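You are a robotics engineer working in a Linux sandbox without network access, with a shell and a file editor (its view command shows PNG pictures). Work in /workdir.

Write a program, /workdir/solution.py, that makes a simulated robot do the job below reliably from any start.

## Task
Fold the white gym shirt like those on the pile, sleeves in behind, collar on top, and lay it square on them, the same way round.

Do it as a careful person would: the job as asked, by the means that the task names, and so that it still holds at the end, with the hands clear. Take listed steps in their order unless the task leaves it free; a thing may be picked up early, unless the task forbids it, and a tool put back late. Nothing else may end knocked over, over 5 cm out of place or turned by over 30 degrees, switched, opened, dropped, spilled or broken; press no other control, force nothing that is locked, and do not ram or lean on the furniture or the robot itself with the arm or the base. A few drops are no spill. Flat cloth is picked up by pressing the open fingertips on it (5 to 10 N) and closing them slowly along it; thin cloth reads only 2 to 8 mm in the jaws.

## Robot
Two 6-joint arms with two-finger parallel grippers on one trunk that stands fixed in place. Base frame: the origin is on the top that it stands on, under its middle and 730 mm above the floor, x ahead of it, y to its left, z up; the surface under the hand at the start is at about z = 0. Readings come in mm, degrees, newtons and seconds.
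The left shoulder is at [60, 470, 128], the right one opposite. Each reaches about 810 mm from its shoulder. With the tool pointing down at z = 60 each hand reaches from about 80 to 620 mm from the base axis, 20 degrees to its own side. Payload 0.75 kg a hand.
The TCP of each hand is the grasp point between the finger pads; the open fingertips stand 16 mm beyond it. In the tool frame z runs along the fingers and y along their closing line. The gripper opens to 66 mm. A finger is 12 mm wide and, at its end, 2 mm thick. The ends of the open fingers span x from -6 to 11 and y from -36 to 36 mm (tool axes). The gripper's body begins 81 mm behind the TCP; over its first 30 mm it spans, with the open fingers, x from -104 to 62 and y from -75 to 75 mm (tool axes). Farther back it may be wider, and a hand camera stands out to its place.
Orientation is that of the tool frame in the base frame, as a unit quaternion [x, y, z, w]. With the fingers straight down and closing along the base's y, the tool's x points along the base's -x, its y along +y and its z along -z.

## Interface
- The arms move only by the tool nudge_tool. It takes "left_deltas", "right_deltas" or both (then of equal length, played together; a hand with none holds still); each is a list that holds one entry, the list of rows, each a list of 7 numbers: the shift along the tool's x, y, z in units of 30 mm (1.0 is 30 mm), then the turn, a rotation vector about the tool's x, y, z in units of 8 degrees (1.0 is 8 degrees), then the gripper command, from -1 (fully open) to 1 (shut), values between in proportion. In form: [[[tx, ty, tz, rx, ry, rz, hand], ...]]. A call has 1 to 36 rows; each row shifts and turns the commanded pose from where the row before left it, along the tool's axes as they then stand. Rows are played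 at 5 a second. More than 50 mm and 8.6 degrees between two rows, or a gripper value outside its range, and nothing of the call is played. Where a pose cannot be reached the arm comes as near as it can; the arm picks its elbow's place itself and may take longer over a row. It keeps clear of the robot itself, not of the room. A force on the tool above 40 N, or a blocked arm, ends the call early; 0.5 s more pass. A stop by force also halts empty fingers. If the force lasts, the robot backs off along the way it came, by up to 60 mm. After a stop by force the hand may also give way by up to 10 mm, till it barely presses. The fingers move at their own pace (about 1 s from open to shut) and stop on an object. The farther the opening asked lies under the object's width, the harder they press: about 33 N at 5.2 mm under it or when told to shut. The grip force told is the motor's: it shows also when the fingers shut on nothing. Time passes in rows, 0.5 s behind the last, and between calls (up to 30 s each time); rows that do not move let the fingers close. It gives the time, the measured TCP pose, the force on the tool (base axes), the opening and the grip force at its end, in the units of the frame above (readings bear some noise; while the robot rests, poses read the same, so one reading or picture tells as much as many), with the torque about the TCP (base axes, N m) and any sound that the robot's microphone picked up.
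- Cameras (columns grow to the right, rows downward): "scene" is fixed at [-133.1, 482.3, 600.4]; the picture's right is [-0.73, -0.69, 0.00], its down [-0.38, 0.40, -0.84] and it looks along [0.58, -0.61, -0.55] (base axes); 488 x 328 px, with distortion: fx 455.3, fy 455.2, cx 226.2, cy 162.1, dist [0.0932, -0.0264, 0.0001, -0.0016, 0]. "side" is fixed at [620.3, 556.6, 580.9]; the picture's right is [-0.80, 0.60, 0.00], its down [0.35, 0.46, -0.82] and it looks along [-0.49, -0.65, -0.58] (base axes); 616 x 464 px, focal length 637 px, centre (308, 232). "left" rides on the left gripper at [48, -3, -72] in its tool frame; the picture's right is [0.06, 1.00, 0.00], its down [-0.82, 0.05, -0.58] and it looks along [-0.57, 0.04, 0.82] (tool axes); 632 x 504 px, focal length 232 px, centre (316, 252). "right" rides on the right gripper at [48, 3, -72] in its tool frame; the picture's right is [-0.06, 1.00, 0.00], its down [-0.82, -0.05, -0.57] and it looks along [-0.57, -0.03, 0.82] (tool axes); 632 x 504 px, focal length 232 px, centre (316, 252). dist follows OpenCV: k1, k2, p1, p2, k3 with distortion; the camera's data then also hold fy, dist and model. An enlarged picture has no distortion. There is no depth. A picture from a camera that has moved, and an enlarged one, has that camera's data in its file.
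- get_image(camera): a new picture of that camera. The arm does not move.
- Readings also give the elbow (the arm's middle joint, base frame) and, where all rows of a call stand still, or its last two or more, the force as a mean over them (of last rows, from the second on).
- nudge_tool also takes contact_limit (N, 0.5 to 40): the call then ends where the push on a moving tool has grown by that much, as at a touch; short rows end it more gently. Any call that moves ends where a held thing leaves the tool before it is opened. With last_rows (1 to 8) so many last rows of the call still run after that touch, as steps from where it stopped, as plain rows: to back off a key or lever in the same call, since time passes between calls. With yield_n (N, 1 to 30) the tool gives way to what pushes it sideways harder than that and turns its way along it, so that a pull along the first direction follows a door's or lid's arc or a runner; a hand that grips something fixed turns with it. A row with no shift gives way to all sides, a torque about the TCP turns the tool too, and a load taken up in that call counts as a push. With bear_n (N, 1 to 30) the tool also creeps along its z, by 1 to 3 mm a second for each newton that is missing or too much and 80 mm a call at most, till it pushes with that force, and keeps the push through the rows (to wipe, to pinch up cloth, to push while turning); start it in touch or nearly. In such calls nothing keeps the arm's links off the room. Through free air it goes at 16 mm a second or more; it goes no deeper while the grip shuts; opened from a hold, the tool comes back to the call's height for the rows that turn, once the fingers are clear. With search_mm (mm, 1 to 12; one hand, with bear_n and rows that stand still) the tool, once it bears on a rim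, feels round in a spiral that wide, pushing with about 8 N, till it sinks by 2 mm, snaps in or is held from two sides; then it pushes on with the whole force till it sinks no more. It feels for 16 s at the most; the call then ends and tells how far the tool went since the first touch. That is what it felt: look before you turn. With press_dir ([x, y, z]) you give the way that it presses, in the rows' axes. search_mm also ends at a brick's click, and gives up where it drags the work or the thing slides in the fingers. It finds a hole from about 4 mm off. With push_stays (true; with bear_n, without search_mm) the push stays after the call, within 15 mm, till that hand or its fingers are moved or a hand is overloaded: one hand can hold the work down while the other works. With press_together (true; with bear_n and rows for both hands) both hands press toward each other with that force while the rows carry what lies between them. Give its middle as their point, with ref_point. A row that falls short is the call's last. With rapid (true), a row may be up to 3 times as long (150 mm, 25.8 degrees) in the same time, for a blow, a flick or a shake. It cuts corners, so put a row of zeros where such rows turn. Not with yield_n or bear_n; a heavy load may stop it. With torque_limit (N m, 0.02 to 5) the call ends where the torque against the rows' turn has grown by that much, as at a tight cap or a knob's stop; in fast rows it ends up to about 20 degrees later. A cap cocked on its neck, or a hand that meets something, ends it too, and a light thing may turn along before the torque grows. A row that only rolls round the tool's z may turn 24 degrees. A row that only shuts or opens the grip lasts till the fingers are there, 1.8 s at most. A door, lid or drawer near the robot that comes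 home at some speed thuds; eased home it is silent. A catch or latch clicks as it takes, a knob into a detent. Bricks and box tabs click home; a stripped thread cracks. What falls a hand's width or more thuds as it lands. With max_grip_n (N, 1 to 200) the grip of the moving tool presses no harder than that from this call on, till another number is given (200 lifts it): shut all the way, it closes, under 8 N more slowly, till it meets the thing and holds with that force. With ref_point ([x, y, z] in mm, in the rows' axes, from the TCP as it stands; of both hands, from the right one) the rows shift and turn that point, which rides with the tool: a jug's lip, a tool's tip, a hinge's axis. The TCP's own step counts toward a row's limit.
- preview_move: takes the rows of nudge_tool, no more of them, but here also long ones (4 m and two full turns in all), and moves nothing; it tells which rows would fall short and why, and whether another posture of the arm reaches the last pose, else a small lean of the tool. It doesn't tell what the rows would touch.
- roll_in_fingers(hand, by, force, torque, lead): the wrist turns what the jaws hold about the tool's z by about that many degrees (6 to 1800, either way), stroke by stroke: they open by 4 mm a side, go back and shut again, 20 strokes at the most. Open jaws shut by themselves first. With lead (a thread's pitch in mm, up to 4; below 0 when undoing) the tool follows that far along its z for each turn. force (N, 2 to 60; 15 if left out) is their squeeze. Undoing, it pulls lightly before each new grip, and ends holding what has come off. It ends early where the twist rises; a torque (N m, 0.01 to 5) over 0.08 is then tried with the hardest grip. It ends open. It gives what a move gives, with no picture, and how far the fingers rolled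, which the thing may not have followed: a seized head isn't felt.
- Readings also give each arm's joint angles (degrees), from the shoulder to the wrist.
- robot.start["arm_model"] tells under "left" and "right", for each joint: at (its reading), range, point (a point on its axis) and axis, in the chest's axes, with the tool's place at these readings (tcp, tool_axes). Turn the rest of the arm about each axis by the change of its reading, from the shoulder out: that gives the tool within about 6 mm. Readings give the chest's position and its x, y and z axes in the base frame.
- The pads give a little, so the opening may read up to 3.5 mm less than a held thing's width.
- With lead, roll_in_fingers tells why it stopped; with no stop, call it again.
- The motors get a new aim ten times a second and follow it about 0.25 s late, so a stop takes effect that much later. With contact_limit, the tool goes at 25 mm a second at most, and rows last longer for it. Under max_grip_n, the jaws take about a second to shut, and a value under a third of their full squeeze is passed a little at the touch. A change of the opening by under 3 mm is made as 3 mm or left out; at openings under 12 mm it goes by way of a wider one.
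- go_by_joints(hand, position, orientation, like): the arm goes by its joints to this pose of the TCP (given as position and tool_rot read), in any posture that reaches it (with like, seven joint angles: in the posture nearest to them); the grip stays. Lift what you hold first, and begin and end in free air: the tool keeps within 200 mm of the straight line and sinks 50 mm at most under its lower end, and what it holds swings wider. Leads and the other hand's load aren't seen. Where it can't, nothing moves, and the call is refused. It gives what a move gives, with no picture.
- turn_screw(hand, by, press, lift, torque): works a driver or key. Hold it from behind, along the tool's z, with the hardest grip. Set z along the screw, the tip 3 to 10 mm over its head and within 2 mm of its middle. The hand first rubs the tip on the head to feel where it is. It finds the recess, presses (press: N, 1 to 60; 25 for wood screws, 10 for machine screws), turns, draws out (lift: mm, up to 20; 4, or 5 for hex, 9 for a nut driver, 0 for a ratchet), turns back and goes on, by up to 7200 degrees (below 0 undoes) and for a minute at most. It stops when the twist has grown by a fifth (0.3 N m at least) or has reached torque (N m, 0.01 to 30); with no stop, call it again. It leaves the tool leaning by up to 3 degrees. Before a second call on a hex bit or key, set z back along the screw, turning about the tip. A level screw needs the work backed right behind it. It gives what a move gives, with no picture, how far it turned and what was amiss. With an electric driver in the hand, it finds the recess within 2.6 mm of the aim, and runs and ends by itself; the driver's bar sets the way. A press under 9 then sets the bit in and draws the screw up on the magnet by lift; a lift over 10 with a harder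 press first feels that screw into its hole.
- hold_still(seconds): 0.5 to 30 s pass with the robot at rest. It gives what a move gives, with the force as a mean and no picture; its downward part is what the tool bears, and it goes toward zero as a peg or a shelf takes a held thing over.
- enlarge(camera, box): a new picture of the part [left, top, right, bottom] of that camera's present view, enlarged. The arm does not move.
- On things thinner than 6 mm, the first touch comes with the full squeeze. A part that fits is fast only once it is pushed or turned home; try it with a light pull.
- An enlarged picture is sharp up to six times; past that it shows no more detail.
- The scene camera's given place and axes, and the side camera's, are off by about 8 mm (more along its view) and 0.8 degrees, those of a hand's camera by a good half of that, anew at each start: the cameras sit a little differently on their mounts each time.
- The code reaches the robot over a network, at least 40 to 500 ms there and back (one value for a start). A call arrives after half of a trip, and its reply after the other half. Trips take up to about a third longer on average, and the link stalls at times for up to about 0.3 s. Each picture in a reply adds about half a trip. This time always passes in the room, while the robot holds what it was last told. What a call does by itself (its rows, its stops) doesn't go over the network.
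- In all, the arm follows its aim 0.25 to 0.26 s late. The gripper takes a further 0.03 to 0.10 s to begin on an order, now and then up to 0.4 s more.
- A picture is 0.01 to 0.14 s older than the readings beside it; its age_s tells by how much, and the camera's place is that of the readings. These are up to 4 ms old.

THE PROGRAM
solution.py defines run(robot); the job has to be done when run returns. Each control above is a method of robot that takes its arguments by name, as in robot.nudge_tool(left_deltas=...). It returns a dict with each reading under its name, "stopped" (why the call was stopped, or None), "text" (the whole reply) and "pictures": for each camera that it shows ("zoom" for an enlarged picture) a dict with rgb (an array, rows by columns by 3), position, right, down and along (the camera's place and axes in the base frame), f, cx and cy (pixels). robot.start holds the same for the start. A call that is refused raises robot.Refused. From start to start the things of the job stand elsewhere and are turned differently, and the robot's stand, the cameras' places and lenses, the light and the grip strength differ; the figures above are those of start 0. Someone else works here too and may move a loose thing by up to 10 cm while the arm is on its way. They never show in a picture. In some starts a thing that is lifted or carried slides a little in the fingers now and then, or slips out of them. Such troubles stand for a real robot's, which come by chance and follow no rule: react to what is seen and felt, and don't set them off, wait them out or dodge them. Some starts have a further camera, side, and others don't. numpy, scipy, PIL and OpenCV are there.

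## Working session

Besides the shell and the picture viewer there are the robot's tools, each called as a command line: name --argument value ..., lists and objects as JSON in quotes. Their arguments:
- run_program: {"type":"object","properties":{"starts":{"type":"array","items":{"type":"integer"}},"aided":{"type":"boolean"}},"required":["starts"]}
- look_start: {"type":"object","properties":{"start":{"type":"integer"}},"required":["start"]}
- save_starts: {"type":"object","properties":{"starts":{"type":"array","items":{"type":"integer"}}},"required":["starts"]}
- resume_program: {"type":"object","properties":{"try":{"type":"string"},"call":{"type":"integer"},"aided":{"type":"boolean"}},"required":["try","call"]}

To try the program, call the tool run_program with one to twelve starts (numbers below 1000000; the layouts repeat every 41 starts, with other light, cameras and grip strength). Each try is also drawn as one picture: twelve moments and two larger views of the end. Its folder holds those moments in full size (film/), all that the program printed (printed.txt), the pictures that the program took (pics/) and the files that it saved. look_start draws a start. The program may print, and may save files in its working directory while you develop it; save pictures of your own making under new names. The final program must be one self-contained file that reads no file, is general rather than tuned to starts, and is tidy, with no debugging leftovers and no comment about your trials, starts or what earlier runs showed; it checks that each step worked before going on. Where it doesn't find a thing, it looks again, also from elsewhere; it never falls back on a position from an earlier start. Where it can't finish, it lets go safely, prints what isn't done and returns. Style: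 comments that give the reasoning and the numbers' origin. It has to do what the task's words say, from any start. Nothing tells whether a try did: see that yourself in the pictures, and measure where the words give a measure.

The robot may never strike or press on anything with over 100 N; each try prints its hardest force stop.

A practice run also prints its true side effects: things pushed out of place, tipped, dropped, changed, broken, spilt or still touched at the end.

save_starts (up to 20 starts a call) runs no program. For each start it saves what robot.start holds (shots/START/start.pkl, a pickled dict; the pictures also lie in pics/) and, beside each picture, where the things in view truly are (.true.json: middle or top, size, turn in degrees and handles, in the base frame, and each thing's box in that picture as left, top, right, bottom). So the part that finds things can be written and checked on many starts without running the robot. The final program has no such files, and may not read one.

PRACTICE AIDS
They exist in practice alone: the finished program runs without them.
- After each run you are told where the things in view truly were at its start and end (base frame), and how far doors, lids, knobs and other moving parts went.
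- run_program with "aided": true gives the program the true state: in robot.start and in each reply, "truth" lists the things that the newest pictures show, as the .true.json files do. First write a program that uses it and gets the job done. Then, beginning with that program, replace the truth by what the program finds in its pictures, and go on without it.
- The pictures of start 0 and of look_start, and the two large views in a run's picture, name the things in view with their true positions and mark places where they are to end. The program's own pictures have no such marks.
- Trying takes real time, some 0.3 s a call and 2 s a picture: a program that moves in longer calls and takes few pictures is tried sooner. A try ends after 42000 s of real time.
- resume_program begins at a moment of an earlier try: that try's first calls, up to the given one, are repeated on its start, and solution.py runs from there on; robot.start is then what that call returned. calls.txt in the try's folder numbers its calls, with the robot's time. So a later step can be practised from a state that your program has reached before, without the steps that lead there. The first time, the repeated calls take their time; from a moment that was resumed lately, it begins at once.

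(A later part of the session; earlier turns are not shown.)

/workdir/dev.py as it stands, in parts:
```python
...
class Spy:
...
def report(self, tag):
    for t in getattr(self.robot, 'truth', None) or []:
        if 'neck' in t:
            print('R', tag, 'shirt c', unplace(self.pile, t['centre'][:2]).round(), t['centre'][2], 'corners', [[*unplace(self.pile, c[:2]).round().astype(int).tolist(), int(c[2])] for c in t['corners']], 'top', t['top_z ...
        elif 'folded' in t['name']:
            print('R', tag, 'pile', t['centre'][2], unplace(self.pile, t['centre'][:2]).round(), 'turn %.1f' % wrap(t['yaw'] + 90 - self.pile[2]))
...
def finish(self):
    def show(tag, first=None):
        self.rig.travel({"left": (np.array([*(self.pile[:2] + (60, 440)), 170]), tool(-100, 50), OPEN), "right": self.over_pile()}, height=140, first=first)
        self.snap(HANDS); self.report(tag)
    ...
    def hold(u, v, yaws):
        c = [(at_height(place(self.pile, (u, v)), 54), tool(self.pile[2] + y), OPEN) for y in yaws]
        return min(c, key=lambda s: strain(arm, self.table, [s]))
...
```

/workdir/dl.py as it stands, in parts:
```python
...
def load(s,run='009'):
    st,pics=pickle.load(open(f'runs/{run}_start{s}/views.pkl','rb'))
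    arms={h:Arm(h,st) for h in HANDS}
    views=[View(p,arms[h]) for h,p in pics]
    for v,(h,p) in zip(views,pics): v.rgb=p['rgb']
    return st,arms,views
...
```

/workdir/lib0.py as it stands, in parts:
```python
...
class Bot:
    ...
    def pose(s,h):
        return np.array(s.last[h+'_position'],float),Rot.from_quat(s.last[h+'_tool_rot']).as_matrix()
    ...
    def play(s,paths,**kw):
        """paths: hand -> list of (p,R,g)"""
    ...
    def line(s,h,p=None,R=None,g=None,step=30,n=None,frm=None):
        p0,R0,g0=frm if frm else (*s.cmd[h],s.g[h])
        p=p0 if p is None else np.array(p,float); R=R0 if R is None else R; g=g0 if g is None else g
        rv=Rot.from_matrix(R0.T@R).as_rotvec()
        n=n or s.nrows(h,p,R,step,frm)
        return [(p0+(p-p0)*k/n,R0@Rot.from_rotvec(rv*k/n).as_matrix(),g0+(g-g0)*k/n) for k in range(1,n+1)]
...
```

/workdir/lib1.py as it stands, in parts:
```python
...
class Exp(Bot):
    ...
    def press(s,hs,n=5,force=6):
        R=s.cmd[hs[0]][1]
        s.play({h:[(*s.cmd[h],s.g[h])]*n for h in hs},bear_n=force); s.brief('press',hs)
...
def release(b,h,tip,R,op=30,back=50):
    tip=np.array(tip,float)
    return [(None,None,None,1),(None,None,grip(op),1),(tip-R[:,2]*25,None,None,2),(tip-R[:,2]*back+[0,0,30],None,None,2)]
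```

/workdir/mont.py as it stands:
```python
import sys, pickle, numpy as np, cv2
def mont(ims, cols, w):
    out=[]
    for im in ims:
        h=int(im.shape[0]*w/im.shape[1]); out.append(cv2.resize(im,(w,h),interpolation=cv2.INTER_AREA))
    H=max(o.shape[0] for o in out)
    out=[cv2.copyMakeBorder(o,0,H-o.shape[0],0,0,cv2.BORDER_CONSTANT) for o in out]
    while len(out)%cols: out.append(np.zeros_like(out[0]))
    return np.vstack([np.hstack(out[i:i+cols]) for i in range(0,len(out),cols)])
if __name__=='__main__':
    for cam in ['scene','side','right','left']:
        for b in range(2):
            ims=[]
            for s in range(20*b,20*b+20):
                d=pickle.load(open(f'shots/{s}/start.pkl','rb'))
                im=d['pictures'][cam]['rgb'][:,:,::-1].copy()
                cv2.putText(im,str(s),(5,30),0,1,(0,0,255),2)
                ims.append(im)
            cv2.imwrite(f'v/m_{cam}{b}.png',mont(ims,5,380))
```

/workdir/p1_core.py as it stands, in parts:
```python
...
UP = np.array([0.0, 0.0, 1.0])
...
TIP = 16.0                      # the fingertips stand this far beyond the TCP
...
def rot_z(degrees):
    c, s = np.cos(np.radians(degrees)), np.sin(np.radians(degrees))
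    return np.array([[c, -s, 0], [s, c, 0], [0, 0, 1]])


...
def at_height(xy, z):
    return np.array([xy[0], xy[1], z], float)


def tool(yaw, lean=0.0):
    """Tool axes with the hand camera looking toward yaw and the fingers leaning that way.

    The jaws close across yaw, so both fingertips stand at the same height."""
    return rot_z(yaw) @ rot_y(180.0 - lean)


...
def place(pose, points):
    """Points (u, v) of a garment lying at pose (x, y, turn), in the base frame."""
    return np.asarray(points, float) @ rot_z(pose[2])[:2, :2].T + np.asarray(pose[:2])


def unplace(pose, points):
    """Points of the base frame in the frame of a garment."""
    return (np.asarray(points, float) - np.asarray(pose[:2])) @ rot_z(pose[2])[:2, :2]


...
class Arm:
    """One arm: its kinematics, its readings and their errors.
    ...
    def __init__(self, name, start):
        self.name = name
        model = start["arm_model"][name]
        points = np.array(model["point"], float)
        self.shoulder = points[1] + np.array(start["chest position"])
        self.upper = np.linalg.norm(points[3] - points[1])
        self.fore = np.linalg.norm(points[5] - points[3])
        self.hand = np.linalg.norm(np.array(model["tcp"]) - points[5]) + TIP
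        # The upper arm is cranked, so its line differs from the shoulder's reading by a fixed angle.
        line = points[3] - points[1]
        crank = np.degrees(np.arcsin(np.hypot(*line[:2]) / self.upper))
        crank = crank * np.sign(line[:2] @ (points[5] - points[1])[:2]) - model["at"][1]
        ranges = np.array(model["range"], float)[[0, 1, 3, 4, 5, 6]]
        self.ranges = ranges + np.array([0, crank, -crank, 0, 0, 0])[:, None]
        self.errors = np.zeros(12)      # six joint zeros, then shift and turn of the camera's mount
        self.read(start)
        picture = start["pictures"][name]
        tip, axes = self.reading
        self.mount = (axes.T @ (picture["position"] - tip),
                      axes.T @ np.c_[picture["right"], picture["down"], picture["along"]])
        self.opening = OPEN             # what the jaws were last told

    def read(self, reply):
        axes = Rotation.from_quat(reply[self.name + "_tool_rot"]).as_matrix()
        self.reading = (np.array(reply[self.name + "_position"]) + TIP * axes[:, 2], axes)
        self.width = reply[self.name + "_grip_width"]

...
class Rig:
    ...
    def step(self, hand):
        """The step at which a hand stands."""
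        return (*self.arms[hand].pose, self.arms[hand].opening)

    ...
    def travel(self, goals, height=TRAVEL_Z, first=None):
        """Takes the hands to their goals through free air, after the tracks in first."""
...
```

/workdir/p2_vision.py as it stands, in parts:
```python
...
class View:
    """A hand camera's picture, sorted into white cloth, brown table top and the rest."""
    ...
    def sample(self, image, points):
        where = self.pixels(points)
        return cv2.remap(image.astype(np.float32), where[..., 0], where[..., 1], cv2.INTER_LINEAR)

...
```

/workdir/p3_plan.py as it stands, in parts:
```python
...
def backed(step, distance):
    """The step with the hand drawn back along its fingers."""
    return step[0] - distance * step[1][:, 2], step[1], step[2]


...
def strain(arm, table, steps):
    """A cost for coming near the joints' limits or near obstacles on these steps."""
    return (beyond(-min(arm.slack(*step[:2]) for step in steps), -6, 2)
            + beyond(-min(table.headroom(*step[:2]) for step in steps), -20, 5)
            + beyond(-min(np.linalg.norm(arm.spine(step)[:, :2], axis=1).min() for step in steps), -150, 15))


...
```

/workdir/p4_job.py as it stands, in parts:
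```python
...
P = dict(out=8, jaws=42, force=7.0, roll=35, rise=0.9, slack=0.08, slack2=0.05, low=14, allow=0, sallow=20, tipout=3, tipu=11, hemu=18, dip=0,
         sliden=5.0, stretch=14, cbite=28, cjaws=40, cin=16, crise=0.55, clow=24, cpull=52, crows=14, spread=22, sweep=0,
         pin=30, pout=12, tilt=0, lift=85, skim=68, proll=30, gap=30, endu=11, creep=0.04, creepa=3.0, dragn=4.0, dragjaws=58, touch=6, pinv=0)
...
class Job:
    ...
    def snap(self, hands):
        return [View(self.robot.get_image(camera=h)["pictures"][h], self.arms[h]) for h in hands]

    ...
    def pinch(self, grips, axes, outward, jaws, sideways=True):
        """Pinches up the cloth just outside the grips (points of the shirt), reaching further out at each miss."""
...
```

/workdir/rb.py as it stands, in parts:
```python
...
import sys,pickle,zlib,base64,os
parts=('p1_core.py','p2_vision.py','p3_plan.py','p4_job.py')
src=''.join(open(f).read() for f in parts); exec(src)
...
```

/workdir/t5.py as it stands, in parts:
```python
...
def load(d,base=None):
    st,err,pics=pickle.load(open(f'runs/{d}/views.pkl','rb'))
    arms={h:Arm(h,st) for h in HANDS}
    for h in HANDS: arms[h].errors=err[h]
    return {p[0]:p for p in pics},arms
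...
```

View /workdir/v/a.png

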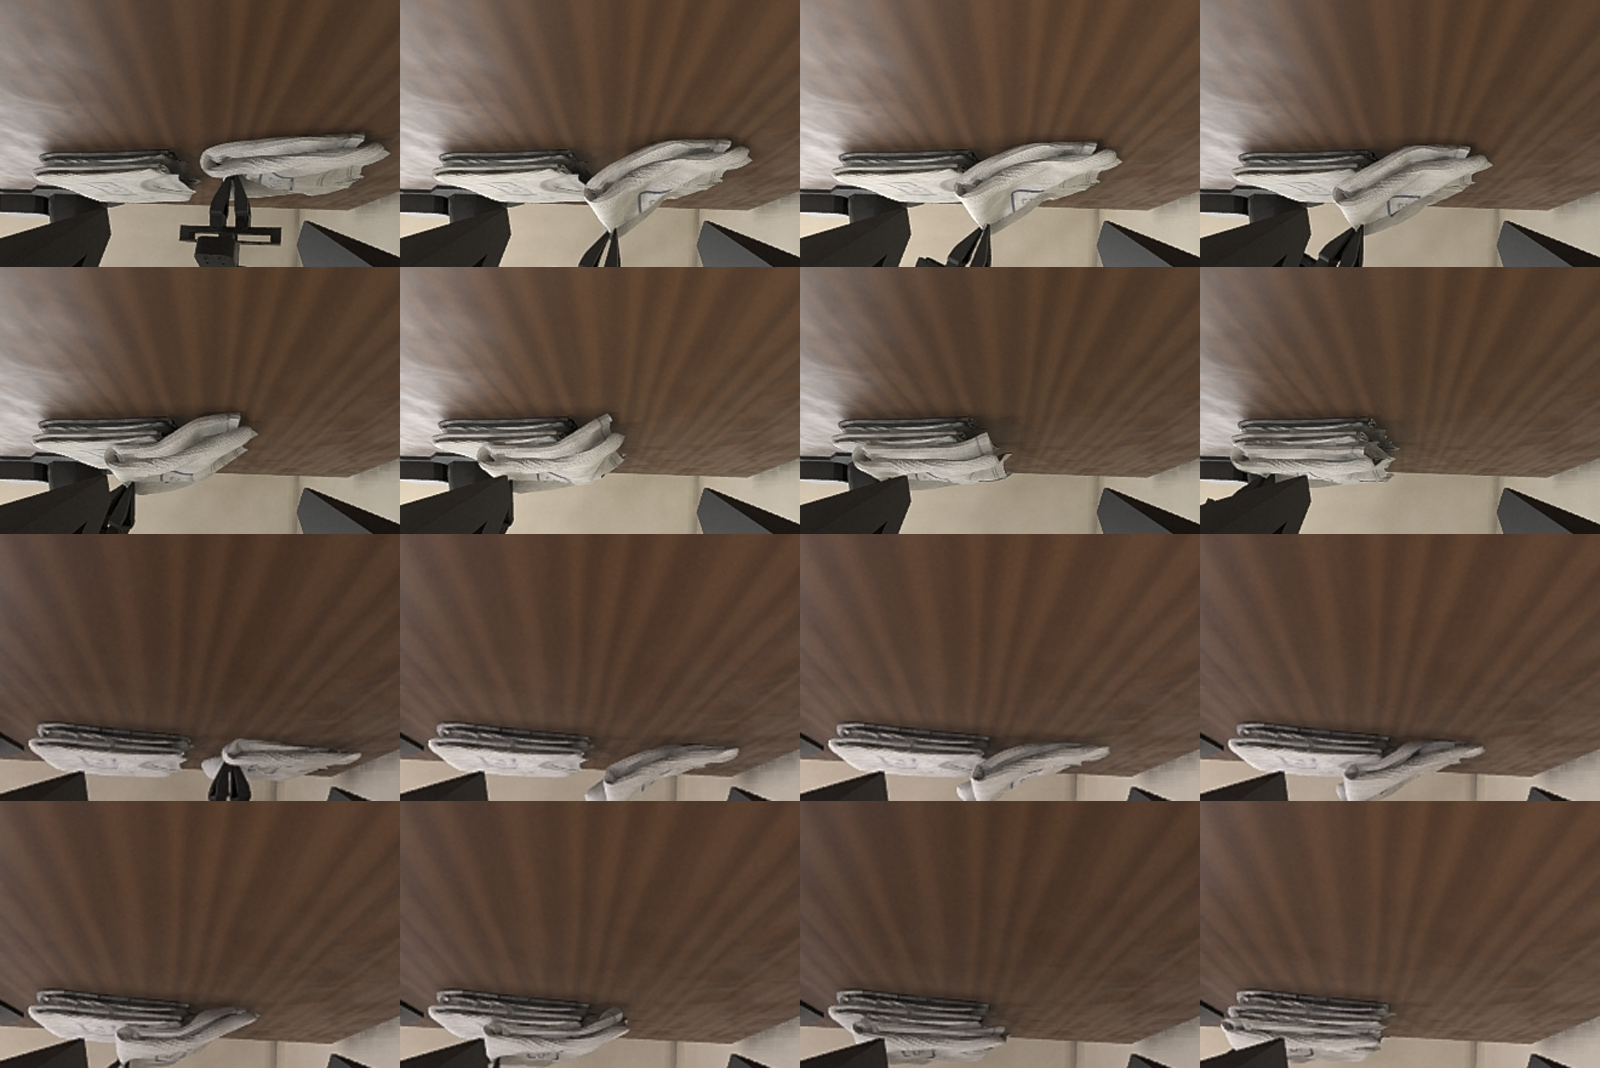

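View /workdir/v/show.png

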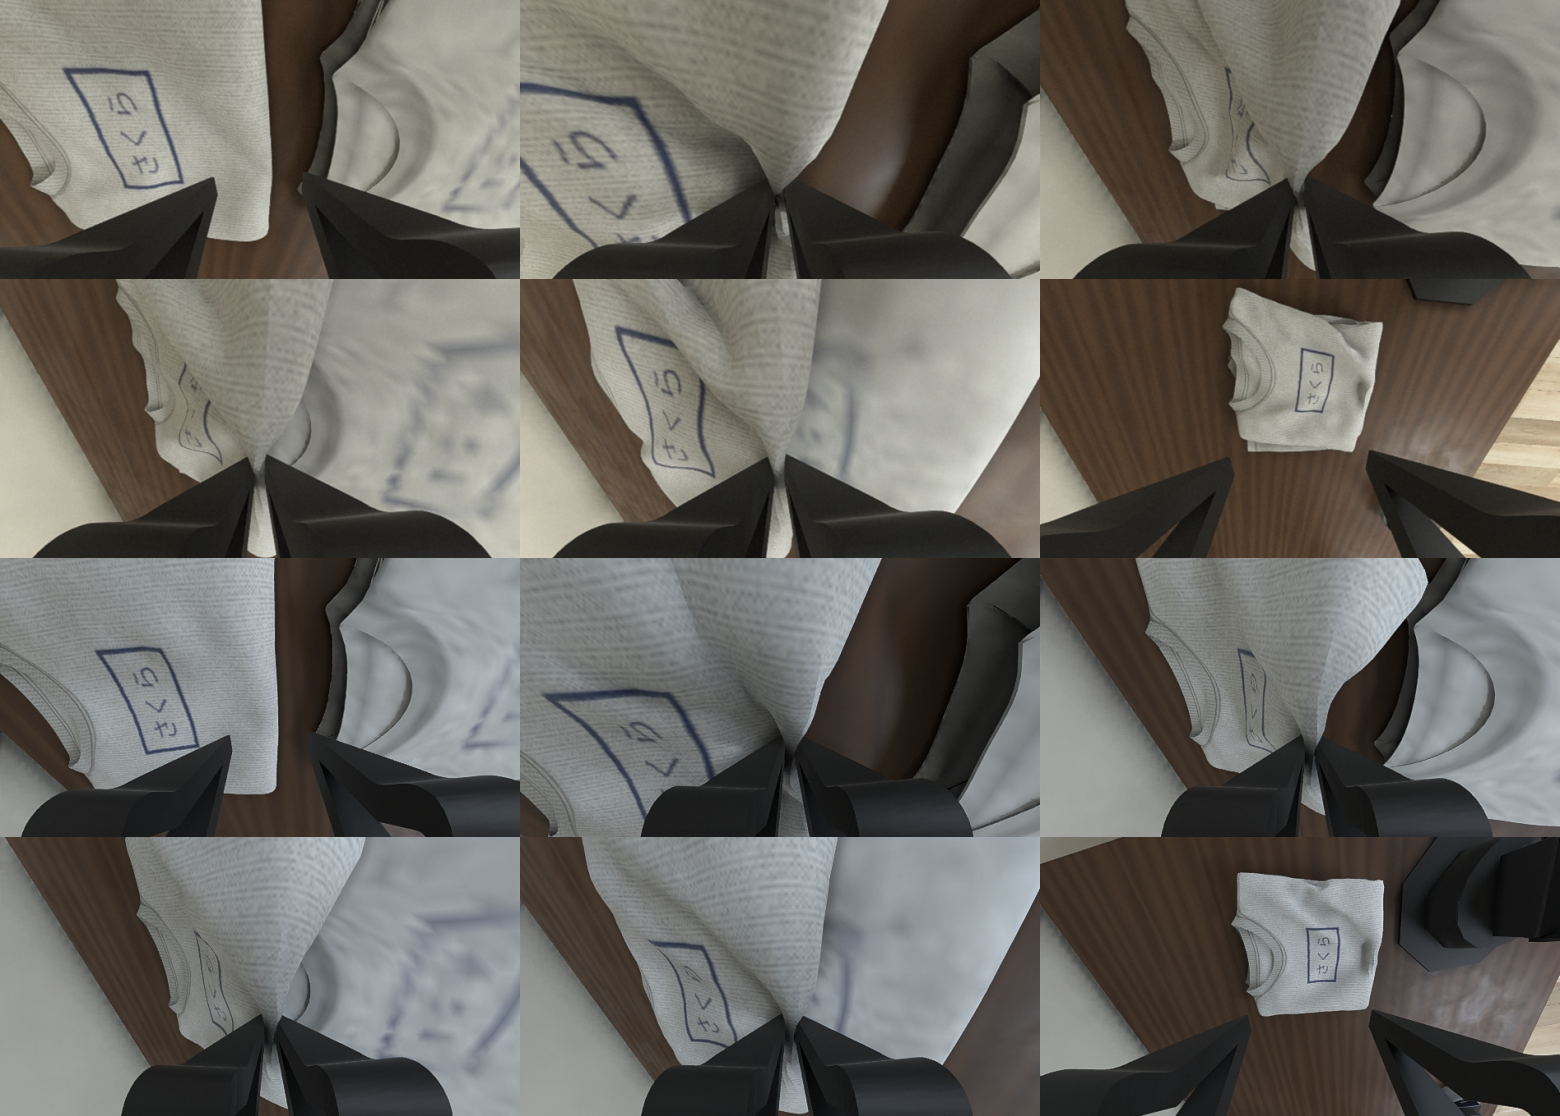

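```bash
cd /workdir && cat > t_a.py <<'E'
def test(job, s):
    self = job; arm = self.arms['right']; P.update(X)
    grip = np.array([P['pin'] - self.package[0] / 2, P['pinv']])
    self.pinch({"right": grip}, {"right": self.hold(self.pose[2], P['tilt'])}, self.pose[2] + 180, P['pin'] + P['pout'], False)
    def over(u, z, tilt): return at_height(place(self.pile, (u, P['pinv'] + 3)), z), self.hold(self.pile[2], tilt), 0.0
    def pull(*corners):
        track = [self.rig.step("right")]
        for corner in corners: track += line(track[-1], corner, int(np.linalg.norm(corner[0] - track[-1][0]) / 28) + 1)
        self.rig.play({"right": track[1:]})
    def see(tag):
        self.snap(['right']); print('TIP', unplace(self.pile, arm.pose[0][:2]), arm.pose[0][2]); self.report(tag)
    rim, end = self.size[0] / 2, P['endu'] - self.package[0] / 2
    start = unplace(self.pile, arm.pose[0][:2])[0]
    see('pinched')
    pull(over(start - P.get('fwd', 8), P['lift'] - 15, P.get('t1', 0))); pull(over(start - P.get('fwd', 8) - 17, P['lift'], P.get('t2', 15))); see('lifted')
    if P.get('whole'):
        pull(over(rim - 45, P['lift'], 25), over(rim - 95, 72, 25), over(end + 35, 68, 25), over(end, 60, 25)); see('end')
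        self.rig.play(self.release(["right"], 30.0))
        self.finish()
E
cat > tx.sh <<'E'
#!/bin/bash
# tx.sh 'dict(...)' [script] [states]
cd /workdir; (echo "X=$1; print(X)"; cat ${2:-t_a.py}) > t_.py; python3 rb.py t_.py ${3:-024:709:90 024:618:90}
E
cat > ty.sh <<'E'
#!/bin/bash
cd /workdir; for d in $(ls -d runs/0* | tail -$1); do echo $d $(cat $d/printed.txt); grep -E "^TIP|^R .* shirt|PINCH|END|Trace|Error|stopped|AGAIN|Not done" $d/log.txt | cut -c1-180; done
E
chmod +x tx.sh ty.sh; ./tx.sh 'dict(pin=18)'
```

```text
(no output)
```

resume_program --try "024_start709" --call 90 --aided true

```text
start 709: the program ran to its end; ended at 144 s after 10 calls; force stops 0; side effects: gym shirt is still touched; picture: runs/027_start709/film.png
truly, at the start (base frame, mm): white gym shirt middle [365.0, 170.0, 2.0], its own corners (two of the hem, then the upper outer ends) [[207.0, -67.0, 2.0], [89.0, 245.0, 2.0], [383.0, 447.0, 3.0], [561.0, -26.0, 3.0]], the middle of its top edge [555.0, 242.0, 2.0], 100% lying open; peg basket middle [312.0, 570.0, 35.0], turned -90.0 degrees; folded gym shirt middle [259.0, -235.0, 31.0], turned -82.0 degrees; folded gym shirt middle [273.0, -236.0, 10.0], turned -84.0 degrees
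truly, at the end (base frame, mm): white gym shirt middle [469.0, -206.0, 30.0], its own corners (two of the hem, then the upper outer ends) [[543.0, -153.0, 10.0], [546.0, -240.0, 10.0], [474.0, -225.0, 6.0], [504.0, -249.0, 15.0]], the middle of its top edge [577.0, -213.0, 2.0], 25% lying open; folded gym shirt middle [259.0, -235.0, 31.0], turned -82.0 degrees; folded gym shirt middle [273.0, -236.0, 10.0], turned -84.0 degrees; peg basket middle [312.0, 570.0, 35.0], turned -90.0 degrees
{'pin': 18}
```

```bash
cd /workdir; ./ty.sh 1
```

```text
runs/027_start709 {'pin': 18}
PINCH {'right': 3.1}
TIP [162.7  -4.4] 0.9116549019779256
R pinched shirt c [237.  -2.] 12.0 corners [[339, 85, 15], [135, 80, 21], [146, -87, 32], [348, -101, 12]] top 39.0 neck [348. -11.] 2.0
TIP [140.8   5.5] 91.5081081872168
R lifted shirt c [201.  -0.] 30.0 corners [[306, 76, 11], [123, 92, 66], [113, -80, 74], [292, -111, 8]] top 102.0 neck [307. -22.] 2.0
END t=144 wall=190
```

```bash
cd /workdir && cat >> t_a.py <<'E'
    for u0, du, dv, dt, n in P.get('drags', ()):
        c = [(at_height(place(self.pile, (u0, -8)), 54), tool(self.pile[2] + y), 58.0) for y in P.get('yaws', (0, 180))]
        tip, axes, w = min(c, key=lambda s: strain(arm, self.table, [s]))
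        self.rig.travel({'right': (tip + 50 * UP, axes, w)}, height=110)
        self.press({'right': (tip - 6 * UP, axes, w)}, n)
        print('TIP', unplace(self.pile, arm.pose[0][:2]), arm.pose[0][2])
        tip = arm.pose[0]
        self.rig.play({'right': [(tip + at_height(place((0, 0, self.pile[2]), (du * k, dv * k)), 0), rot_z(dt * k) @ axes, w) for k in np.linspace(0, 1, 6)[1:]]}, bear_n=n)
        print('TIP', unplace(self.pile, arm.pose[0][:2]), arm.pose[0][2])
        self.rig.play({'right': line(self.rig.step('right'), backed(self.rig.step('right'), 70), 2)})
        self.finish()
E
sed -i 's/\^R \.\* shirt|/^R .* shirt|^R end pile|/' ty.sh; ./tx.sh 'dict(whole=1, drags=[(10,0,28,8,4)])'
```

```text
(no output)
```

resume_program --try "024_start709" --call 90 --aided true

```text
start 709: the program ran to its end; ended at 164 s after 24 calls; force stops 0; side effects: none; picture: runs/028_start709/film.png
truly, at the start (base frame, mm): white gym shirt middle [365.0, 170.0, 2.0], its own corners (two of the hem, then the upper outer ends) [[207.0, -67.0, 2.0], [89.0, 245.0, 2.0], [383.0, 447.0, 3.0], [561.0, -26.0, 3.0]], the middle of its top edge [555.0, 242.0, 2.0], 100% lying open; peg basket middle [312.0, 570.0, 35.0], turned -90.0 degrees; folded gym shirt middle [259.0, -235.0, 31.0], turned -82.0 degrees; folded gym shirt middle [273.0, -236.0, 10.0], turned -84.0 degrees
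truly, at the end (base frame, mm): white gym shirt middle [265.0, -227.0, 54.0], its own corners (two of the hem, then the upper outer ends) [[352.0, -175.0, 48.0], [355.0, -264.0, 54.0], [281.0, -240.0, 46.0], [310.0, -259.0, 56.0]], the middle of its top edge [365.0, -243.0, 49.0], 27% lying open; folded gym shirt middle [234.0, -239.0, 31.0], turned -81.0 degrees; folded gym shirt middle [273.0, -236.0, 10.0], turned -84.0 degrees; peg basket middle [312.0, 570.0, 35.0], turned -90.0 degrees
{'whole': 1, 'drags': [(10, 0, 28, 8, 4)]}
```

```bash
cd /workdir && ./tx.sh 'dict(whole=1, pin=20, pinv=9)'
```

```text
(no output)
```

resume_program --try "024_start709" --call 90 --aided true

```text
start 709: the program ran to its end; ended at 152 s after 16 calls; force stops 0; side effects: none; picture: runs/029_start709/film.png
truly, at the start (base frame, mm): white gym shirt middle [365.0, 170.0, 2.0], its own corners (two of the hem, then the upper outer ends) [[207.0, -67.0, 2.0], [89.0, 245.0, 2.0], [383.0, 447.0, 3.0], [561.0, -26.0, 3.0]], the middle of its top edge [555.0, 242.0, 2.0], 100% lying open; peg basket middle [312.0, 570.0, 35.0], turned -90.0 degrees; folded gym shirt middle [259.0, -235.0, 31.0], turned -82.0 degrees; folded gym shirt middle [273.0, -236.0, 10.0], turned -84.0 degrees
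truly, at the end (base frame, mm): white gym shirt middle [268.0, -222.0, 47.0], its own corners (two of the hem, then the upper outer ends) [[340.0, -157.0, 18.0], [358.0, -241.0, 25.0], [287.0, -239.0, 48.0], [314.0, -259.0, 52.0]], the middle of its top edge [361.0, -216.0, 8.0], 27% lying open; folded gym shirt middle [185.0, -252.0, 31.0], turned -73.0 degrees; folded gym shirt middle [239.0, -242.0, 10.0], turned -79.0 degrees; peg basket middle [312.0, 570.0, 35.0], turned -90.0 degrees
{'whole': 1, 'pin': 20, 'pinv': 9}
```

```bash
cd /workdir; ./ty.sh 2; cat > rw.py <<'E'
# rw.py dir:sel,sel dir:sel ... cols -> rectified top views on the pile from any runs
import sys,pickle,glob
exec(''.join(open(f).read() for f in ('p1_core.py','p2_vision.py')))
from mont import mont
ims=[]
for a in sys.argv[1:-1]:
    d,sel=a.split(':'); d=glob.glob(f'runs/{d}*')[0]
    st,err,pics=pickle.load(open(f'{d}/views.pkl','rb')); arm=Arm('right',st if 'arm_model' in st and 'right' in st['pictures'] else pickle.load(open(f"shots/{d.split('start')[1]}/start.pkl",'rb'))); arm.errors=err['right']
    for q in sel.split(','):
        n,cam,p,J,T=[p for p in pics if p[1]=='right'][int(q)]
        rgb=cv2.imdecode(p['rgb'],1); v=View(dict(p,rgb=rgb),arm)
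        g=np.stack(np.meshgrid(np.arange(170,-170,-1.),np.arange(170,-170,-1.),indexing='ij'),-1)
        im=v.sample(rgb,np.dstack([place(J['pile'],g),np.full(g.shape[:2],58)]))
        im=np.clip(im*235./np.percentile(im,97),0,255)/255; im=(255*im**1.4).astype(np.uint8)[...,::-1].copy()
        cv2.rectangle(im,(170-94,170-114),(170+94,170+114),(0,200,0),1); cv2.putText(im,f'{d[5:]}:{n}',(3,14),0,0.5,(0,255,255),1); ims.append(im)
cv2.imwrite('v/show.png',mont(ims,int(sys.argv[-1]),340))
E
python3 rw.py 028:-2,-1 029:-1 026:-1 4
```

```text
runs/028_start709 {'whole': 1, 'drags': [(10, 0, 28, 8, 4)]}
PINCH {'right': 3.5}
TIP [175.   -3.8] 0.652065318253733
R pinched shirt c [239.  -2.] 12.0 corners [[338, 87, 8], [135, 77, 19], [149, -85, 25], [351, -99, 4]] top 37.0 neck [350.  -9.] 2.0
TIP [152.7   5.3] 91.09810650366751
R lifted shirt c [205.   1.] 32.0 corners [[308, 79, 8], [120, 89, 73], [117, -69, 60], [295, -111, 4]] top 111.0 neck [312. -19.] 2.0
TIP [-92.6   4.5] 61.15789253568141
R end shirt c [-6. -0.] 55.0 corners [[92, 96, 41], [-96, 94, 62], [-101, -80, 72], [82, -111, 66]] top 82.0 neck [ 94. -32.] 50.0
R end pile 31.0 [-36.  -1.] turn 1.2
R end pile 10.0 [ 3. -3.] turn -1.8
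R end shirt c [-6. -0.] 54.0 corners [[92, 96, 39], [-96, 94, 51], [-101, -79, 70], [83, -111, 64]] top 81.0 neck [ 95. -32.] 50.0
R end pile 31.0 [-36.  -1.] turn 1.2
R end pile 10.0 [ 3. -3.] turn -1.8
TIP [11.  -7.1] 51.839935878177556
TIP [11.3 12.9] 47.165254203908205
R end shirt c [-4.  7.] 54.0 corners [[91, 100, 37], [-99, 96, 60], [-94, -79, 63], [91, -89, 58]] top 82.0 neck [ 93. -23.] 49.0
R end pile 31.0 [-36.  -1.] turn 1.2
R end pile 10.0 [ 3. -3.] turn -1.8
END t=164 wall=296
runs/029_start709 {'whole': 1, 'pin': 20, 'pinv': 9}
PINCH {'right': 3.5}
TIP [162.1   4.3] 1.015162142955404
R pinched shirt c [238.  -2.] 12.0 corners [[338, 87, 8], [134, 81, 20], [148, -89, 33], [350, -99, 6]] top 38.0 neck [349.  -9.] 2.0
TIP [140.7  13.6] 91.55468772128023
R lifted shirt c [202.   4.] 29.0 corners [[302, 87, 7], [116, 92, 75], [111, -73, 44], [301, -102, 4]] top 102.0 neck [310. -11.] 2.0
TIP [-93.4  13.3] 60.637216770028374
R end shirt c [-1. 11.] 48.0 corners [[89, 102, 24], [-105, 93, 52], [-86, -84, 69], [109, -81, 40]] top 77.0 neck [94.  4.] 9.0
R end pile 31.0 [-87.  -7.] turn 9.2
R end pile 10.0 [-32.  -5.] turn 3.2
R end shirt c [-0. 11.] 47.0 corners [[68, 119, 11], [-105, 93, 52], [-87, -83, 68], [108, -83, 34]] top 76.0 neck [93.  5.] 8.0
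R end pile 31.0 [-87.  -7.] turn 9.2
R end pile 10.0 [-32.  -5.] turn 3.2
END t=152 wall=306
```

View /workdir/v/show.png

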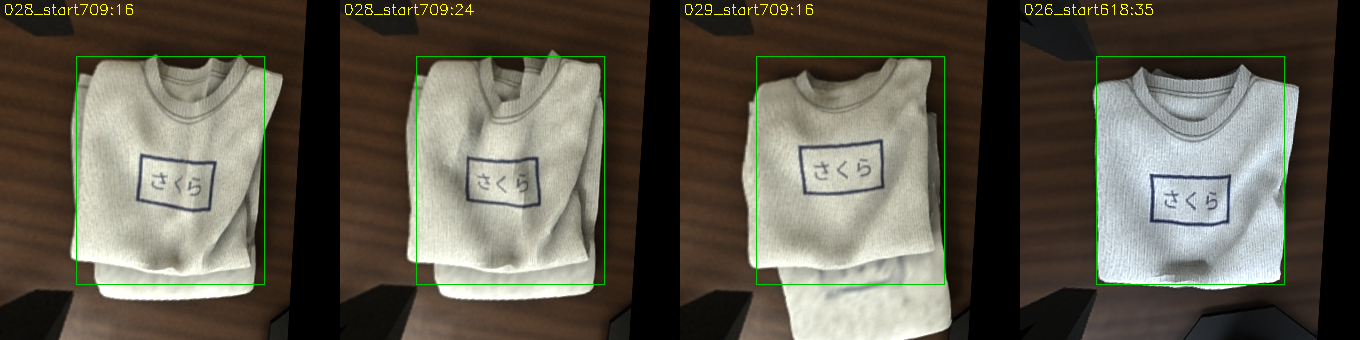

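```bash
cd /workdir && cat > t_a.py <<'E'
def test(job, s):
    self = job; arm = self.arms['right']; P.update(X)
    grip = np.array([P['pin'] - self.package[0] / 2, P['pinv']])
    self.pinch({"right": grip}, {"right": self.hold(self.pose[2], P['tilt'])}, self.pose[2] + 180, P['pin'] + P['pout'], False)
    rim, end = self.size[0] / 2, P['endu'] - self.package[0] / 2
    start, v0 = unplace(self.pile, arm.pose[0][:2]); t0 = self.pose[2]
    def over(u, z, tilt):
        k = np.clip((start - 25 - u) / 120, 0, 1)
        return at_height(place(self.pile, (u, v0 + k * (P['pinv'] + 3 - v0))), z), self.hold(t0 + k * (self.pile[2] - t0), tilt), 0.0
    def pull(*corners):
        track = [self.rig.step("right")]
        for corner in corners: track += line(track[-1], corner, int(np.linalg.norm(corner[0] - track[-1][0]) / P.get('pace', 28)) + 1)
        self.rig.play({"right": track[1:]})
    def see(tag):
        self.snap(['right']); print('TIP', unplace(self.pile, arm.pose[0][:2]), arm.pose[0][2]); self.report(tag)
    see('pinched')
    for k, leg in enumerate(P['path']):
        pull(*[over(eval(u, dict(s=start, r=rim, e=end)), z, t) for u, z, t in leg]); see('leg%d' % k)
    self.rig.play(self.release(["right"], 30.0))
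    self.finish()
E
cat > ty.sh <<'E'
#!/bin/bash
cd /workdir; for d in $(ls -d runs/0* | tail -$1); do echo $d $(cat $d/printed.txt); grep -E "^TIP|^R .* shirt|^R end pile 31|PINCH|END|Trace|Error|stopped|AGAIN|Not done" $d/log.txt | sed 's/  */ /g' | cut -c1-180; done
E
./tx.sh 'dict(pin=18,pinv=3,path=[[("s-12",85,8)],[("s-30",108,15),("r-30",108,20)],[("e+100",85,25),("e+40",72,25)],[("e",62,25)]])'
```

```text
(no output)
```

resume_program --try "024_start709" --call 90 --aided true

```text
start 709: the program ran to its end; ended at 152 s after 19 calls; force stops 0; side effects: none; picture: runs/030_start709/film.png
truly, at the start (base frame, mm): white gym shirt middle [365.0, 170.0, 2.0], its own corners (two of the hem, then the upper outer ends) [[207.0, -67.0, 2.0], [89.0, 245.0, 2.0], [383.0, 447.0, 3.0], [561.0, -26.0, 3.0]], the middle of its top edge [555.0, 242.0, 2.0], 100% lying open; peg basket middle [312.0, 570.0, 35.0], turned -90.0 degrees; folded gym shirt middle [259.0, -235.0, 31.0], turned -82.0 degrees; folded gym shirt middle [273.0, -236.0, 10.0], turned -84.0 degrees
truly, at the end (base frame, mm): white gym shirt middle [270.0, -237.0, 54.0], its own corners (two of the hem, then the upper outer ends) [[356.0, -181.0, 51.0], [357.0, -269.0, 56.0], [287.0, -255.0, 47.0], [313.0, -279.0, 62.0]], the middle of its top edge [371.0, -247.0, 44.0], 28% lying open; folded gym shirt middle [259.0, -235.0, 31.0], turned -82.0 degrees; folded gym shirt middle [273.0, -236.0, 10.0], turned -84.0 degrees; peg basket middle [312.0, 570.0, 35.0], turned -90.0 degrees
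{'pin': 18, 'pinv': 3, 'path': [[('s-12', 85, 8)], [('s-30', 108, 15), ('r-30', 108, 20)], [('e+100', 85, 25), ('e+40', 72, 25)], [('e', 62, 25)]]}
```

resume_program --try "024_start618" --call 90 --aided true

```text
start 618: the program ran to its end; ended at 160 s after 19 calls; force stops 0; side effects: none; picture: runs/031_start618/film.png
truly, at the start (base frame, mm): white gym shirt middle [386.0, 15.0, 2.0], its own corners (two of the hem, then the upper outer ends) [[177.0, -179.0, 2.0], [136.0, 151.0, 2.0], [469.0, 279.0, 3.0], [531.0, -221.0, 3.0]], the middle of its top edge [587.0, 40.0, 2.0], 100% lying open; folded gym shirt middle [328.0, -445.0, 31.0], turned -98.0 degrees; folded gym shirt middle [337.0, -460.0, 10.0], turned -100.0 degrees; peg basket middle [312.0, 470.0, 35.0], turned -90.0 degrees
truly, at the end (base frame, mm): white gym shirt middle [333.0, -448.0, 54.0], its own corners (two of the hem, then the upper outer ends) [[423.0, -428.0, 51.0], [408.0, -501.0, 49.0], [384.0, -420.0, 49.0], [364.0, -498.0, 57.0]], the middle of its top edge [445.0, -457.0, 39.0], 28% lying open; folded gym shirt middle [328.0, -445.0, 31.0], turned -98.0 degrees; folded gym shirt middle [337.0, -460.0, 10.0], turned -100.0 degrees
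{'pin': 18, 'pinv': 3, 'path': [[('s-12', 85, 8)], [('s-30', 108, 15), ('r-30', 108, 20)], [('e+100', 85, 25), ('e+40', 72, 25)], [('e', 62, 25)]]}
```

```bash
cd /workdir && ./tx.sh 'dict(pin=18,pinv=3,path=[[("s-12",85,8)],[("s-30",108,15),("r-30",112,20)],[("e+100",112,20),("e+30",105,20)],[("e+8",85,20),("e",62,20)]])'
```

```text
(no output)
```

resume_program --try "024_start709" --call 90 --aided true

```text
start 709: the program ran to its end; ended at 153 s after 19 calls; force stops 0; side effects: none; picture: runs/032_start709/film.png
truly, at the start (base frame, mm): white gym shirt middle [365.0, 170.0, 2.0], its own corners (two of the hem, then the upper outer ends) [[207.0, -67.0, 2.0], [89.0, 245.0, 2.0], [383.0, 447.0, 3.0], [561.0, -26.0, 3.0]], the middle of its top edge [555.0, 242.0, 2.0], 100% lying open; peg basket middle [312.0, 570.0, 35.0], turned -90.0 degrees; folded gym shirt middle [259.0, -235.0, 31.0], turned -82.0 degrees; folded gym shirt middle [273.0, -236.0, 10.0], turned -84.0 degrees
truly, at the end (base frame, mm): white gym shirt middle [268.0, -237.0, 55.0], its own corners (two of the hem, then the upper outer ends) [[353.0, -180.0, 51.0], [360.0, -267.0, 51.0], [284.0, -255.0, 47.0], [313.0, -279.0, 60.0]], the middle of its top edge [376.0, -244.0, 41.0], 28% lying open; folded gym shirt middle [259.0, -235.0, 31.0], turned -82.0 degrees; folded gym shirt middle [273.0, -236.0, 10.0], turned -84.0 degrees; peg basket middle [312.0, 570.0, 35.0], turned -90.0 degrees
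{'pin': 18, 'pinv': 3, 'path': [[('s-12', 85, 8)], [('s-30', 108, 15), ('r-30', 112, 20)], [('e+100', 112, 20), ('e+30', 105, 20)], [('e+8', 85, 20), ('e', 62, 20)]]}
```

resume_program --try "024_start618" --call 90 --aided true

```text
start 618: the program ran to its end; ended at 160 s after 19 calls; force stops 0; side effects: none; picture: runs/033_start618/film.png
truly, at the start (base frame, mm): white gym shirt middle [386.0, 15.0, 2.0], its own corners (two of the hem, then the upper outer ends) [[177.0, -179.0, 2.0], [136.0, 151.0, 2.0], [469.0, 279.0, 3.0], [531.0, -221.0, 3.0]], the middle of its top edge [587.0, 40.0, 2.0], 100% lying open; folded gym shirt middle [328.0, -445.0, 31.0], turned -98.0 degrees; folded gym shirt middle [337.0, -460.0, 10.0], turned -100.0 degrees; peg basket middle [312.0, 470.0, 35.0], turned -90.0 degrees
truly, at the end (base frame, mm): white gym shirt middle [330.0, -450.0, 54.0], its own corners (two of the hem, then the upper outer ends) [[419.0, -428.0, 51.0], [404.0, -505.0, 49.0], [381.0, -421.0, 49.0], [362.0, -500.0, 56.0]], the middle of its top edge [445.0, -459.0, 40.0], 28% lying open; folded gym shirt middle [328.0, -445.0, 31.0], turned -98.0 degrees; folded gym shirt middle [337.0, -460.0, 10.0], turned -100.0 degrees
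{'pin': 18, 'pinv': 3, 'path': [[('s-12', 85, 8)], [('s-30', 108, 15), ('r-30', 112, 20)], [('e+100', 112, 20), ('e+30', 105, 20)], [('e+8', 85, 20), ('e', 62, 20)]]}
```

```bash
cd /workdir; ./ty.sh 4; python3 rw.py 030:-1 031:-1 032:-1 033:-1 4
```

```text
runs/030_start709 {'pin': 18, 'pinv': 3, 'path': [[('s-12', 85, 8)], [('s-30', 108, 15), ('r-30', 108, 20)], [('e+100', 85, 25), ('e+40', 72, 25)], [('e', 62, 25)]]}
PINCH {'right': 3.5}
TIP [161.1 -2.5] 1.3273469750733682
R pinched shirt c [237. -2.] 12.0 corners [[339, 85, 14], [135, 80, 22], [146, -87, 32], [348, -101, 12]] top 39.0 neck [348. -10.] 2.0
TIP [152.9 -5.3] 65.05427495629925
R leg0 shirt c [226. -5.] 22.0 corners [[328, 81, 14], [134, 80, 44], [139, -91, 51], [330, -107, 13]] top 78.0 neck [337. -16.] 2.0
TIP [79.9 1.2] 111.39004225342532
R leg1 shirt c [134. -8.] 40.0 corners [[235, 67, 7], [66, 86, 86], [46, -79, 90], [218, -122, 9]] top 122.0 neck [236. -32.] 2.0
TIP [-54.5 7.4] 73.0910858374408
R leg2 shirt c [37. -4.] 56.0 corners [[127, 90, 22], [-51, 92, 61], [-62, -80, 67], [115, -118, 40]] top 87.0 neck [131. -29.] 31.0
TIP [-94.1 5.9] 62.49304085884896
R leg3 shirt c [-0. -4.] 55.0 corners [[94, 97, 50], [-91, 91, 57], [-99, -83, 65], [81, -119, 57]] top 83.0 neck [ 99. -28.] 44.0
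R end shirt c [-0. -4.] 54.0 corners [[94, 97, 49], [-92, 92, 55], [-100, -83, 64], [82, -119, 54]] top 82.0 neck [ 98. -27.] 44.0
R end pile 31.0 [-11. -0.] turn 0.2
END t=152 wall=300
runs/031_start618 {'pin': 18, 'pinv': 3, 'path': [[('s-12', 85, 8)], [('s-30', 108, 15), ('r-30', 108, 20)], [('e+100', 85, 25), ('e+40', 72, 25)], [('e', 62, 25)]]}
PINCH {'right': 6.8}
TIP [167.7 3.2] 4.2270609476365735
R pinched shirt c [260. 0.] 11.0 corners [[161, 88, 27], [158, -83, 6], [366, -99, 6], [359, 104, 11]] top 36.0 neck [374. 8.] 2.0
TIP [157.4 1.6] 67.3092171655581
R leg0 shirt c [248. -1.] 21.0 corners [[164, 90, 52], [149, -81, 37], [352, -100, 6], [345, 104, 12]] top 74.0 neck [361. 8.] 2.0
TIP [79.8 4.5] 112.55531379310446
R leg1 shirt c [153. -0.] 39.0 corners [[78, 88, 80], [61, -75, 78], [249, -101, 6], [244, 103, 7]] top 119.0 neck [260. 6.] 2.0
TIP [-55.3 6.8] 75.80826495554092
R leg2 shirt c [54. -0.] 55.0 corners [[-41, 92, 71], [-42, -83, 56], [158, -90, 60], [155, 90, 57]] top 84.0 neck [152. 7.] 20.0
TIP [-98.2 7. ] 60.80706056063468
R leg3 shirt c [14. 1.] 54.0 corners [[-85, 91, 64], [-80, -85, 54], [116, -90, 67], [113, 92, 70]] top 80.0 neck [126. 9.] 39.0
R end shirt c [14. 1.] 54.0 corners [[-87, 91, 60], [-80, -85, 53], [117, -93, 61], [114, 95, 68]] top 80.0 neck [126. 9.] 39.0
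R end pile 31.0 [9. 3.] turn 1.1
END t=160 wall=317
runs/032_start709 {'pin': 18, 'pinv': 3, 'path': [[('s-12', 85, 8)], [('s-30', 108, 15), ('r-30', 112, 20)], [('e+100', 112, 20), ('e+30', 105, 20)], [('e+8', 85, 20), ('e', 62, 20)]]}
PINCH {'right': 3.5}
TIP [161.7 -1.9] 1.2227450033634284
R pinched shirt c [237. -2.] 12.0 corners [[339, 85, 14], [135, 79, 22], [145, -87, 31], [347, -101, 11]] top 39.0 neck [348. -11.] 2.0
TIP [152.6 -5.1] 64.9539641588321
R leg0 shirt c [227. -5.] 21.0 corners [[328, 81, 15], [134, 80, 45], [138, -91, 49], [332, -106, 11]] top 76.0 neck [337. -15.] 2.0
TIP [79.2 1.5] 115.08782263255128
R leg1 shirt c [133. -7.] 41.0 corners [[232, 70, 7], [64, 85, 92], [45, -78, 85], [217, -117, 8]] top 125.0 neck [234. -28.] 2.0
TIP [-64.5 7.4] 106.37896921774293
R leg2 shirt c [17. -3.] 64.0 corners [[106, 98, 41], [-68, 90, 87], [-84, -75, 78], [101, -119, 49]] top 115.0 neck [117. -26.] 36.0
TIP [-95.5 5.7] 69.66529445731334
R leg3 shirt c [-3. -3.] 56.0 corners [[90, 99, 51], [-94, 90, 60], [-103, -82, 59], [86, -117, 61]] top 84.0 neck [104. -25.] 41.0
R end shirt c [-2. -4.] 55.0 corners [[90, 99, 50], [-97, 89, 55], [-103, -82, 60], [86, -119, 56]] top 84.0 neck [104. -25.] 41.0
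R end pile 31.0 [-11. -0.] turn 0.2
END t=153 wall=285
runs/033_start618 {'pin': 18, 'pinv': 3, 'path': [[('s-12', 85, 8)], [('s-30', 108, 15), ('r-30', 112, 20)], [('e+100', 112, 20), ('e+30', 105, 20)], [('e+8', 85, 20), ('e', 62, 20)]]}
PINCH {'right': 6.4}
TIP [166.7 3.4] 4.291635794126535
R pinched shirt c [259. 0.] 11.0 corners [[161, 89, 26], [156, -82, 6], [364, -100, 7], [359, 104, 12]] top 37.0 neck [372. 8.] 2.0
TIP [156.6 1.3] 67.65656097917898
R leg0 shirt c [247. -1.] 21.0 corners [[162, 90, 51], [148, -81, 37], [351, -101, 7], [345, 104, 13]] top 75.0 neck [360. 8.] 2.0
TIP [80.2 4.7] 116.34781391162858
R leg1 shirt c [151. 0.] 41.0 corners [[75, 87, 82], [58, -72, 81], [246, -100, 6], [241, 104, 8]] top 123.0 neck [256. 7.] 2.0
TIP [-66.5 7.2] 108.09305493500662
R leg2 shirt c [32. -1.] 63.0 corners [[-59, 90, 87], [-67, -76, 75], [134, -98, 59], [133, 95, 62]] top 115.0 neck [135. 7.] 30.0
TIP [-100.5 3.4] 62.10702089411146
R leg3 shirt c [11. -2.] 54.0 corners [[-90, 87, 63], [-84, -86, 53], [116, -88, 70], [112, 89, 73]] top 81.0 neck [127. 7.] 41.0
R end shirt c [12. -2.] 54.0 corners [[-91, 87, 60], [-84, -86, 53], [119, -94, 70], [112, 94, 68]] top 80.0 neck [127. 7.] 40.0
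R end pile 31.0 [9. 3.] turn 1.1
END t=160 wall=277
```

View /workdir/v/show.png

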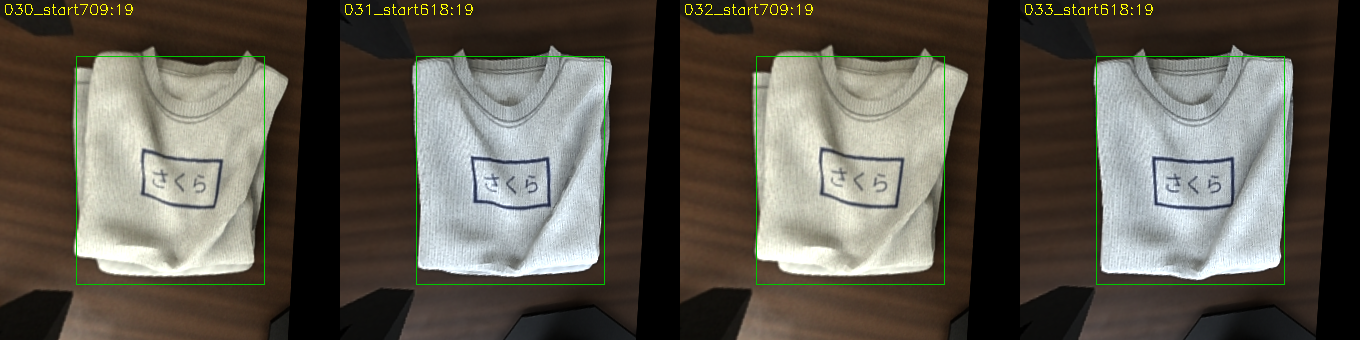

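```bash
cd /workdir && ./tx.sh 'dict(pin=24,pinv=3,path=[[("s-12",85,8)],[("s-30",108,15),("r-30",112,20),("e+100",112,20),("e+30",105,20)],[("e+6",102,20)]])'
```

```text
(no output)
```

resume_program --try "024_start709" --call 90 --aided true

```text
start 709: the program ran to its end; ended at 152 s after 17 calls; force stops 0; side effects: none; picture: runs/034_start709/film.png
truly, at the start (base frame, mm): white gym shirt middle [365.0, 170.0, 2.0], its own corners (two of the hem, then the upper outer ends) [[207.0, -67.0, 2.0], [89.0, 245.0, 2.0], [383.0, 447.0, 3.0], [561.0, -26.0, 3.0]], the middle of its top edge [555.0, 242.0, 2.0], 100% lying open; peg basket middle [312.0, 570.0, 35.0], turned -90.0 degrees; folded gym shirt middle [259.0, -235.0, 31.0], turned -82.0 degrees; folded gym shirt middle [273.0, -236.0, 10.0], turned -84.0 degrees
truly, at the end (base frame, mm): white gym shirt middle [254.0, -237.0, 55.0], its own corners (two of the hem, then the upper outer ends) [[338.0, -179.0, 51.0], [342.0, -272.0, 51.0], [268.0, -255.0, 47.0], [298.0, -278.0, 57.0]], the middle of its top edge [364.0, -242.0, 43.0], 28% lying open; folded gym shirt middle [259.0, -235.0, 31.0], turned -82.0 degrees; folded gym shirt middle [273.0, -236.0, 10.0], turned -84.0 degrees; peg basket middle [312.0, 570.0, 35.0], turned -90.0 degrees
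{'pin': 24, 'pinv': 3, 'path': [[('s-12', 85, 8)], [('s-30', 108, 15), ('r-30', 112, 20), ('e+100', 112, 20), ('e+30', 105, 20)], [('e+6', 102, 20)]]}
```

resume_program --try "024_start618" --call 90 --aided true

```text
start 618: the program ran to its end; ended at 159 s after 17 calls; force stops 0; side effects: none; picture: runs/035_start618/film.png
truly, at the start (base frame, mm): white gym shirt middle [386.0, 15.0, 2.0], its own corners (two of the hem, then the upper outer ends) [[177.0, -179.0, 2.0], [136.0, 151.0, 2.0], [469.0, 279.0, 3.0], [531.0, -221.0, 3.0]], the middle of its top edge [587.0, 40.0, 2.0], 100% lying open; folded gym shirt middle [328.0, -445.0, 31.0], turned -98.0 degrees; folded gym shirt middle [337.0, -460.0, 10.0], turned -100.0 degrees; peg basket middle [312.0, 470.0, 35.0], turned -90.0 degrees
truly, at the end (base frame, mm): white gym shirt middle [325.0, -446.0, 55.0], its own corners (two of the hem, then the upper outer ends) [[417.0, -422.0, 51.0], [398.0, -502.0, 49.0], [375.0, -417.0, 49.0], [358.0, -495.0, 56.0]], the middle of its top edge [440.0, -453.0, 43.0], 27% lying open; folded gym shirt middle [328.0, -445.0, 31.0], turned -98.0 degrees; folded gym shirt middle [337.0, -460.0, 10.0], turned -100.0 degrees
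{'pin': 24, 'pinv': 3, 'path': [[('s-12', 85, 8)], [('s-30', 108, 15), ('r-30', 112, 20), ('e+100', 112, 20), ('e+30', 105, 20)], [('e+6', 102, 20)]]}
```

```bash
cd /workdir && ./tx.sh 'dict(pin=24,pinv=3,path=[[("s-12",85,8)],[("s-30",108,15),("r-30",108,20),("e+100",85,20),("e+40",72,15)],[("e-4",62,0)],[("e+14",54,0)]])'
```

```text
(no output)
```

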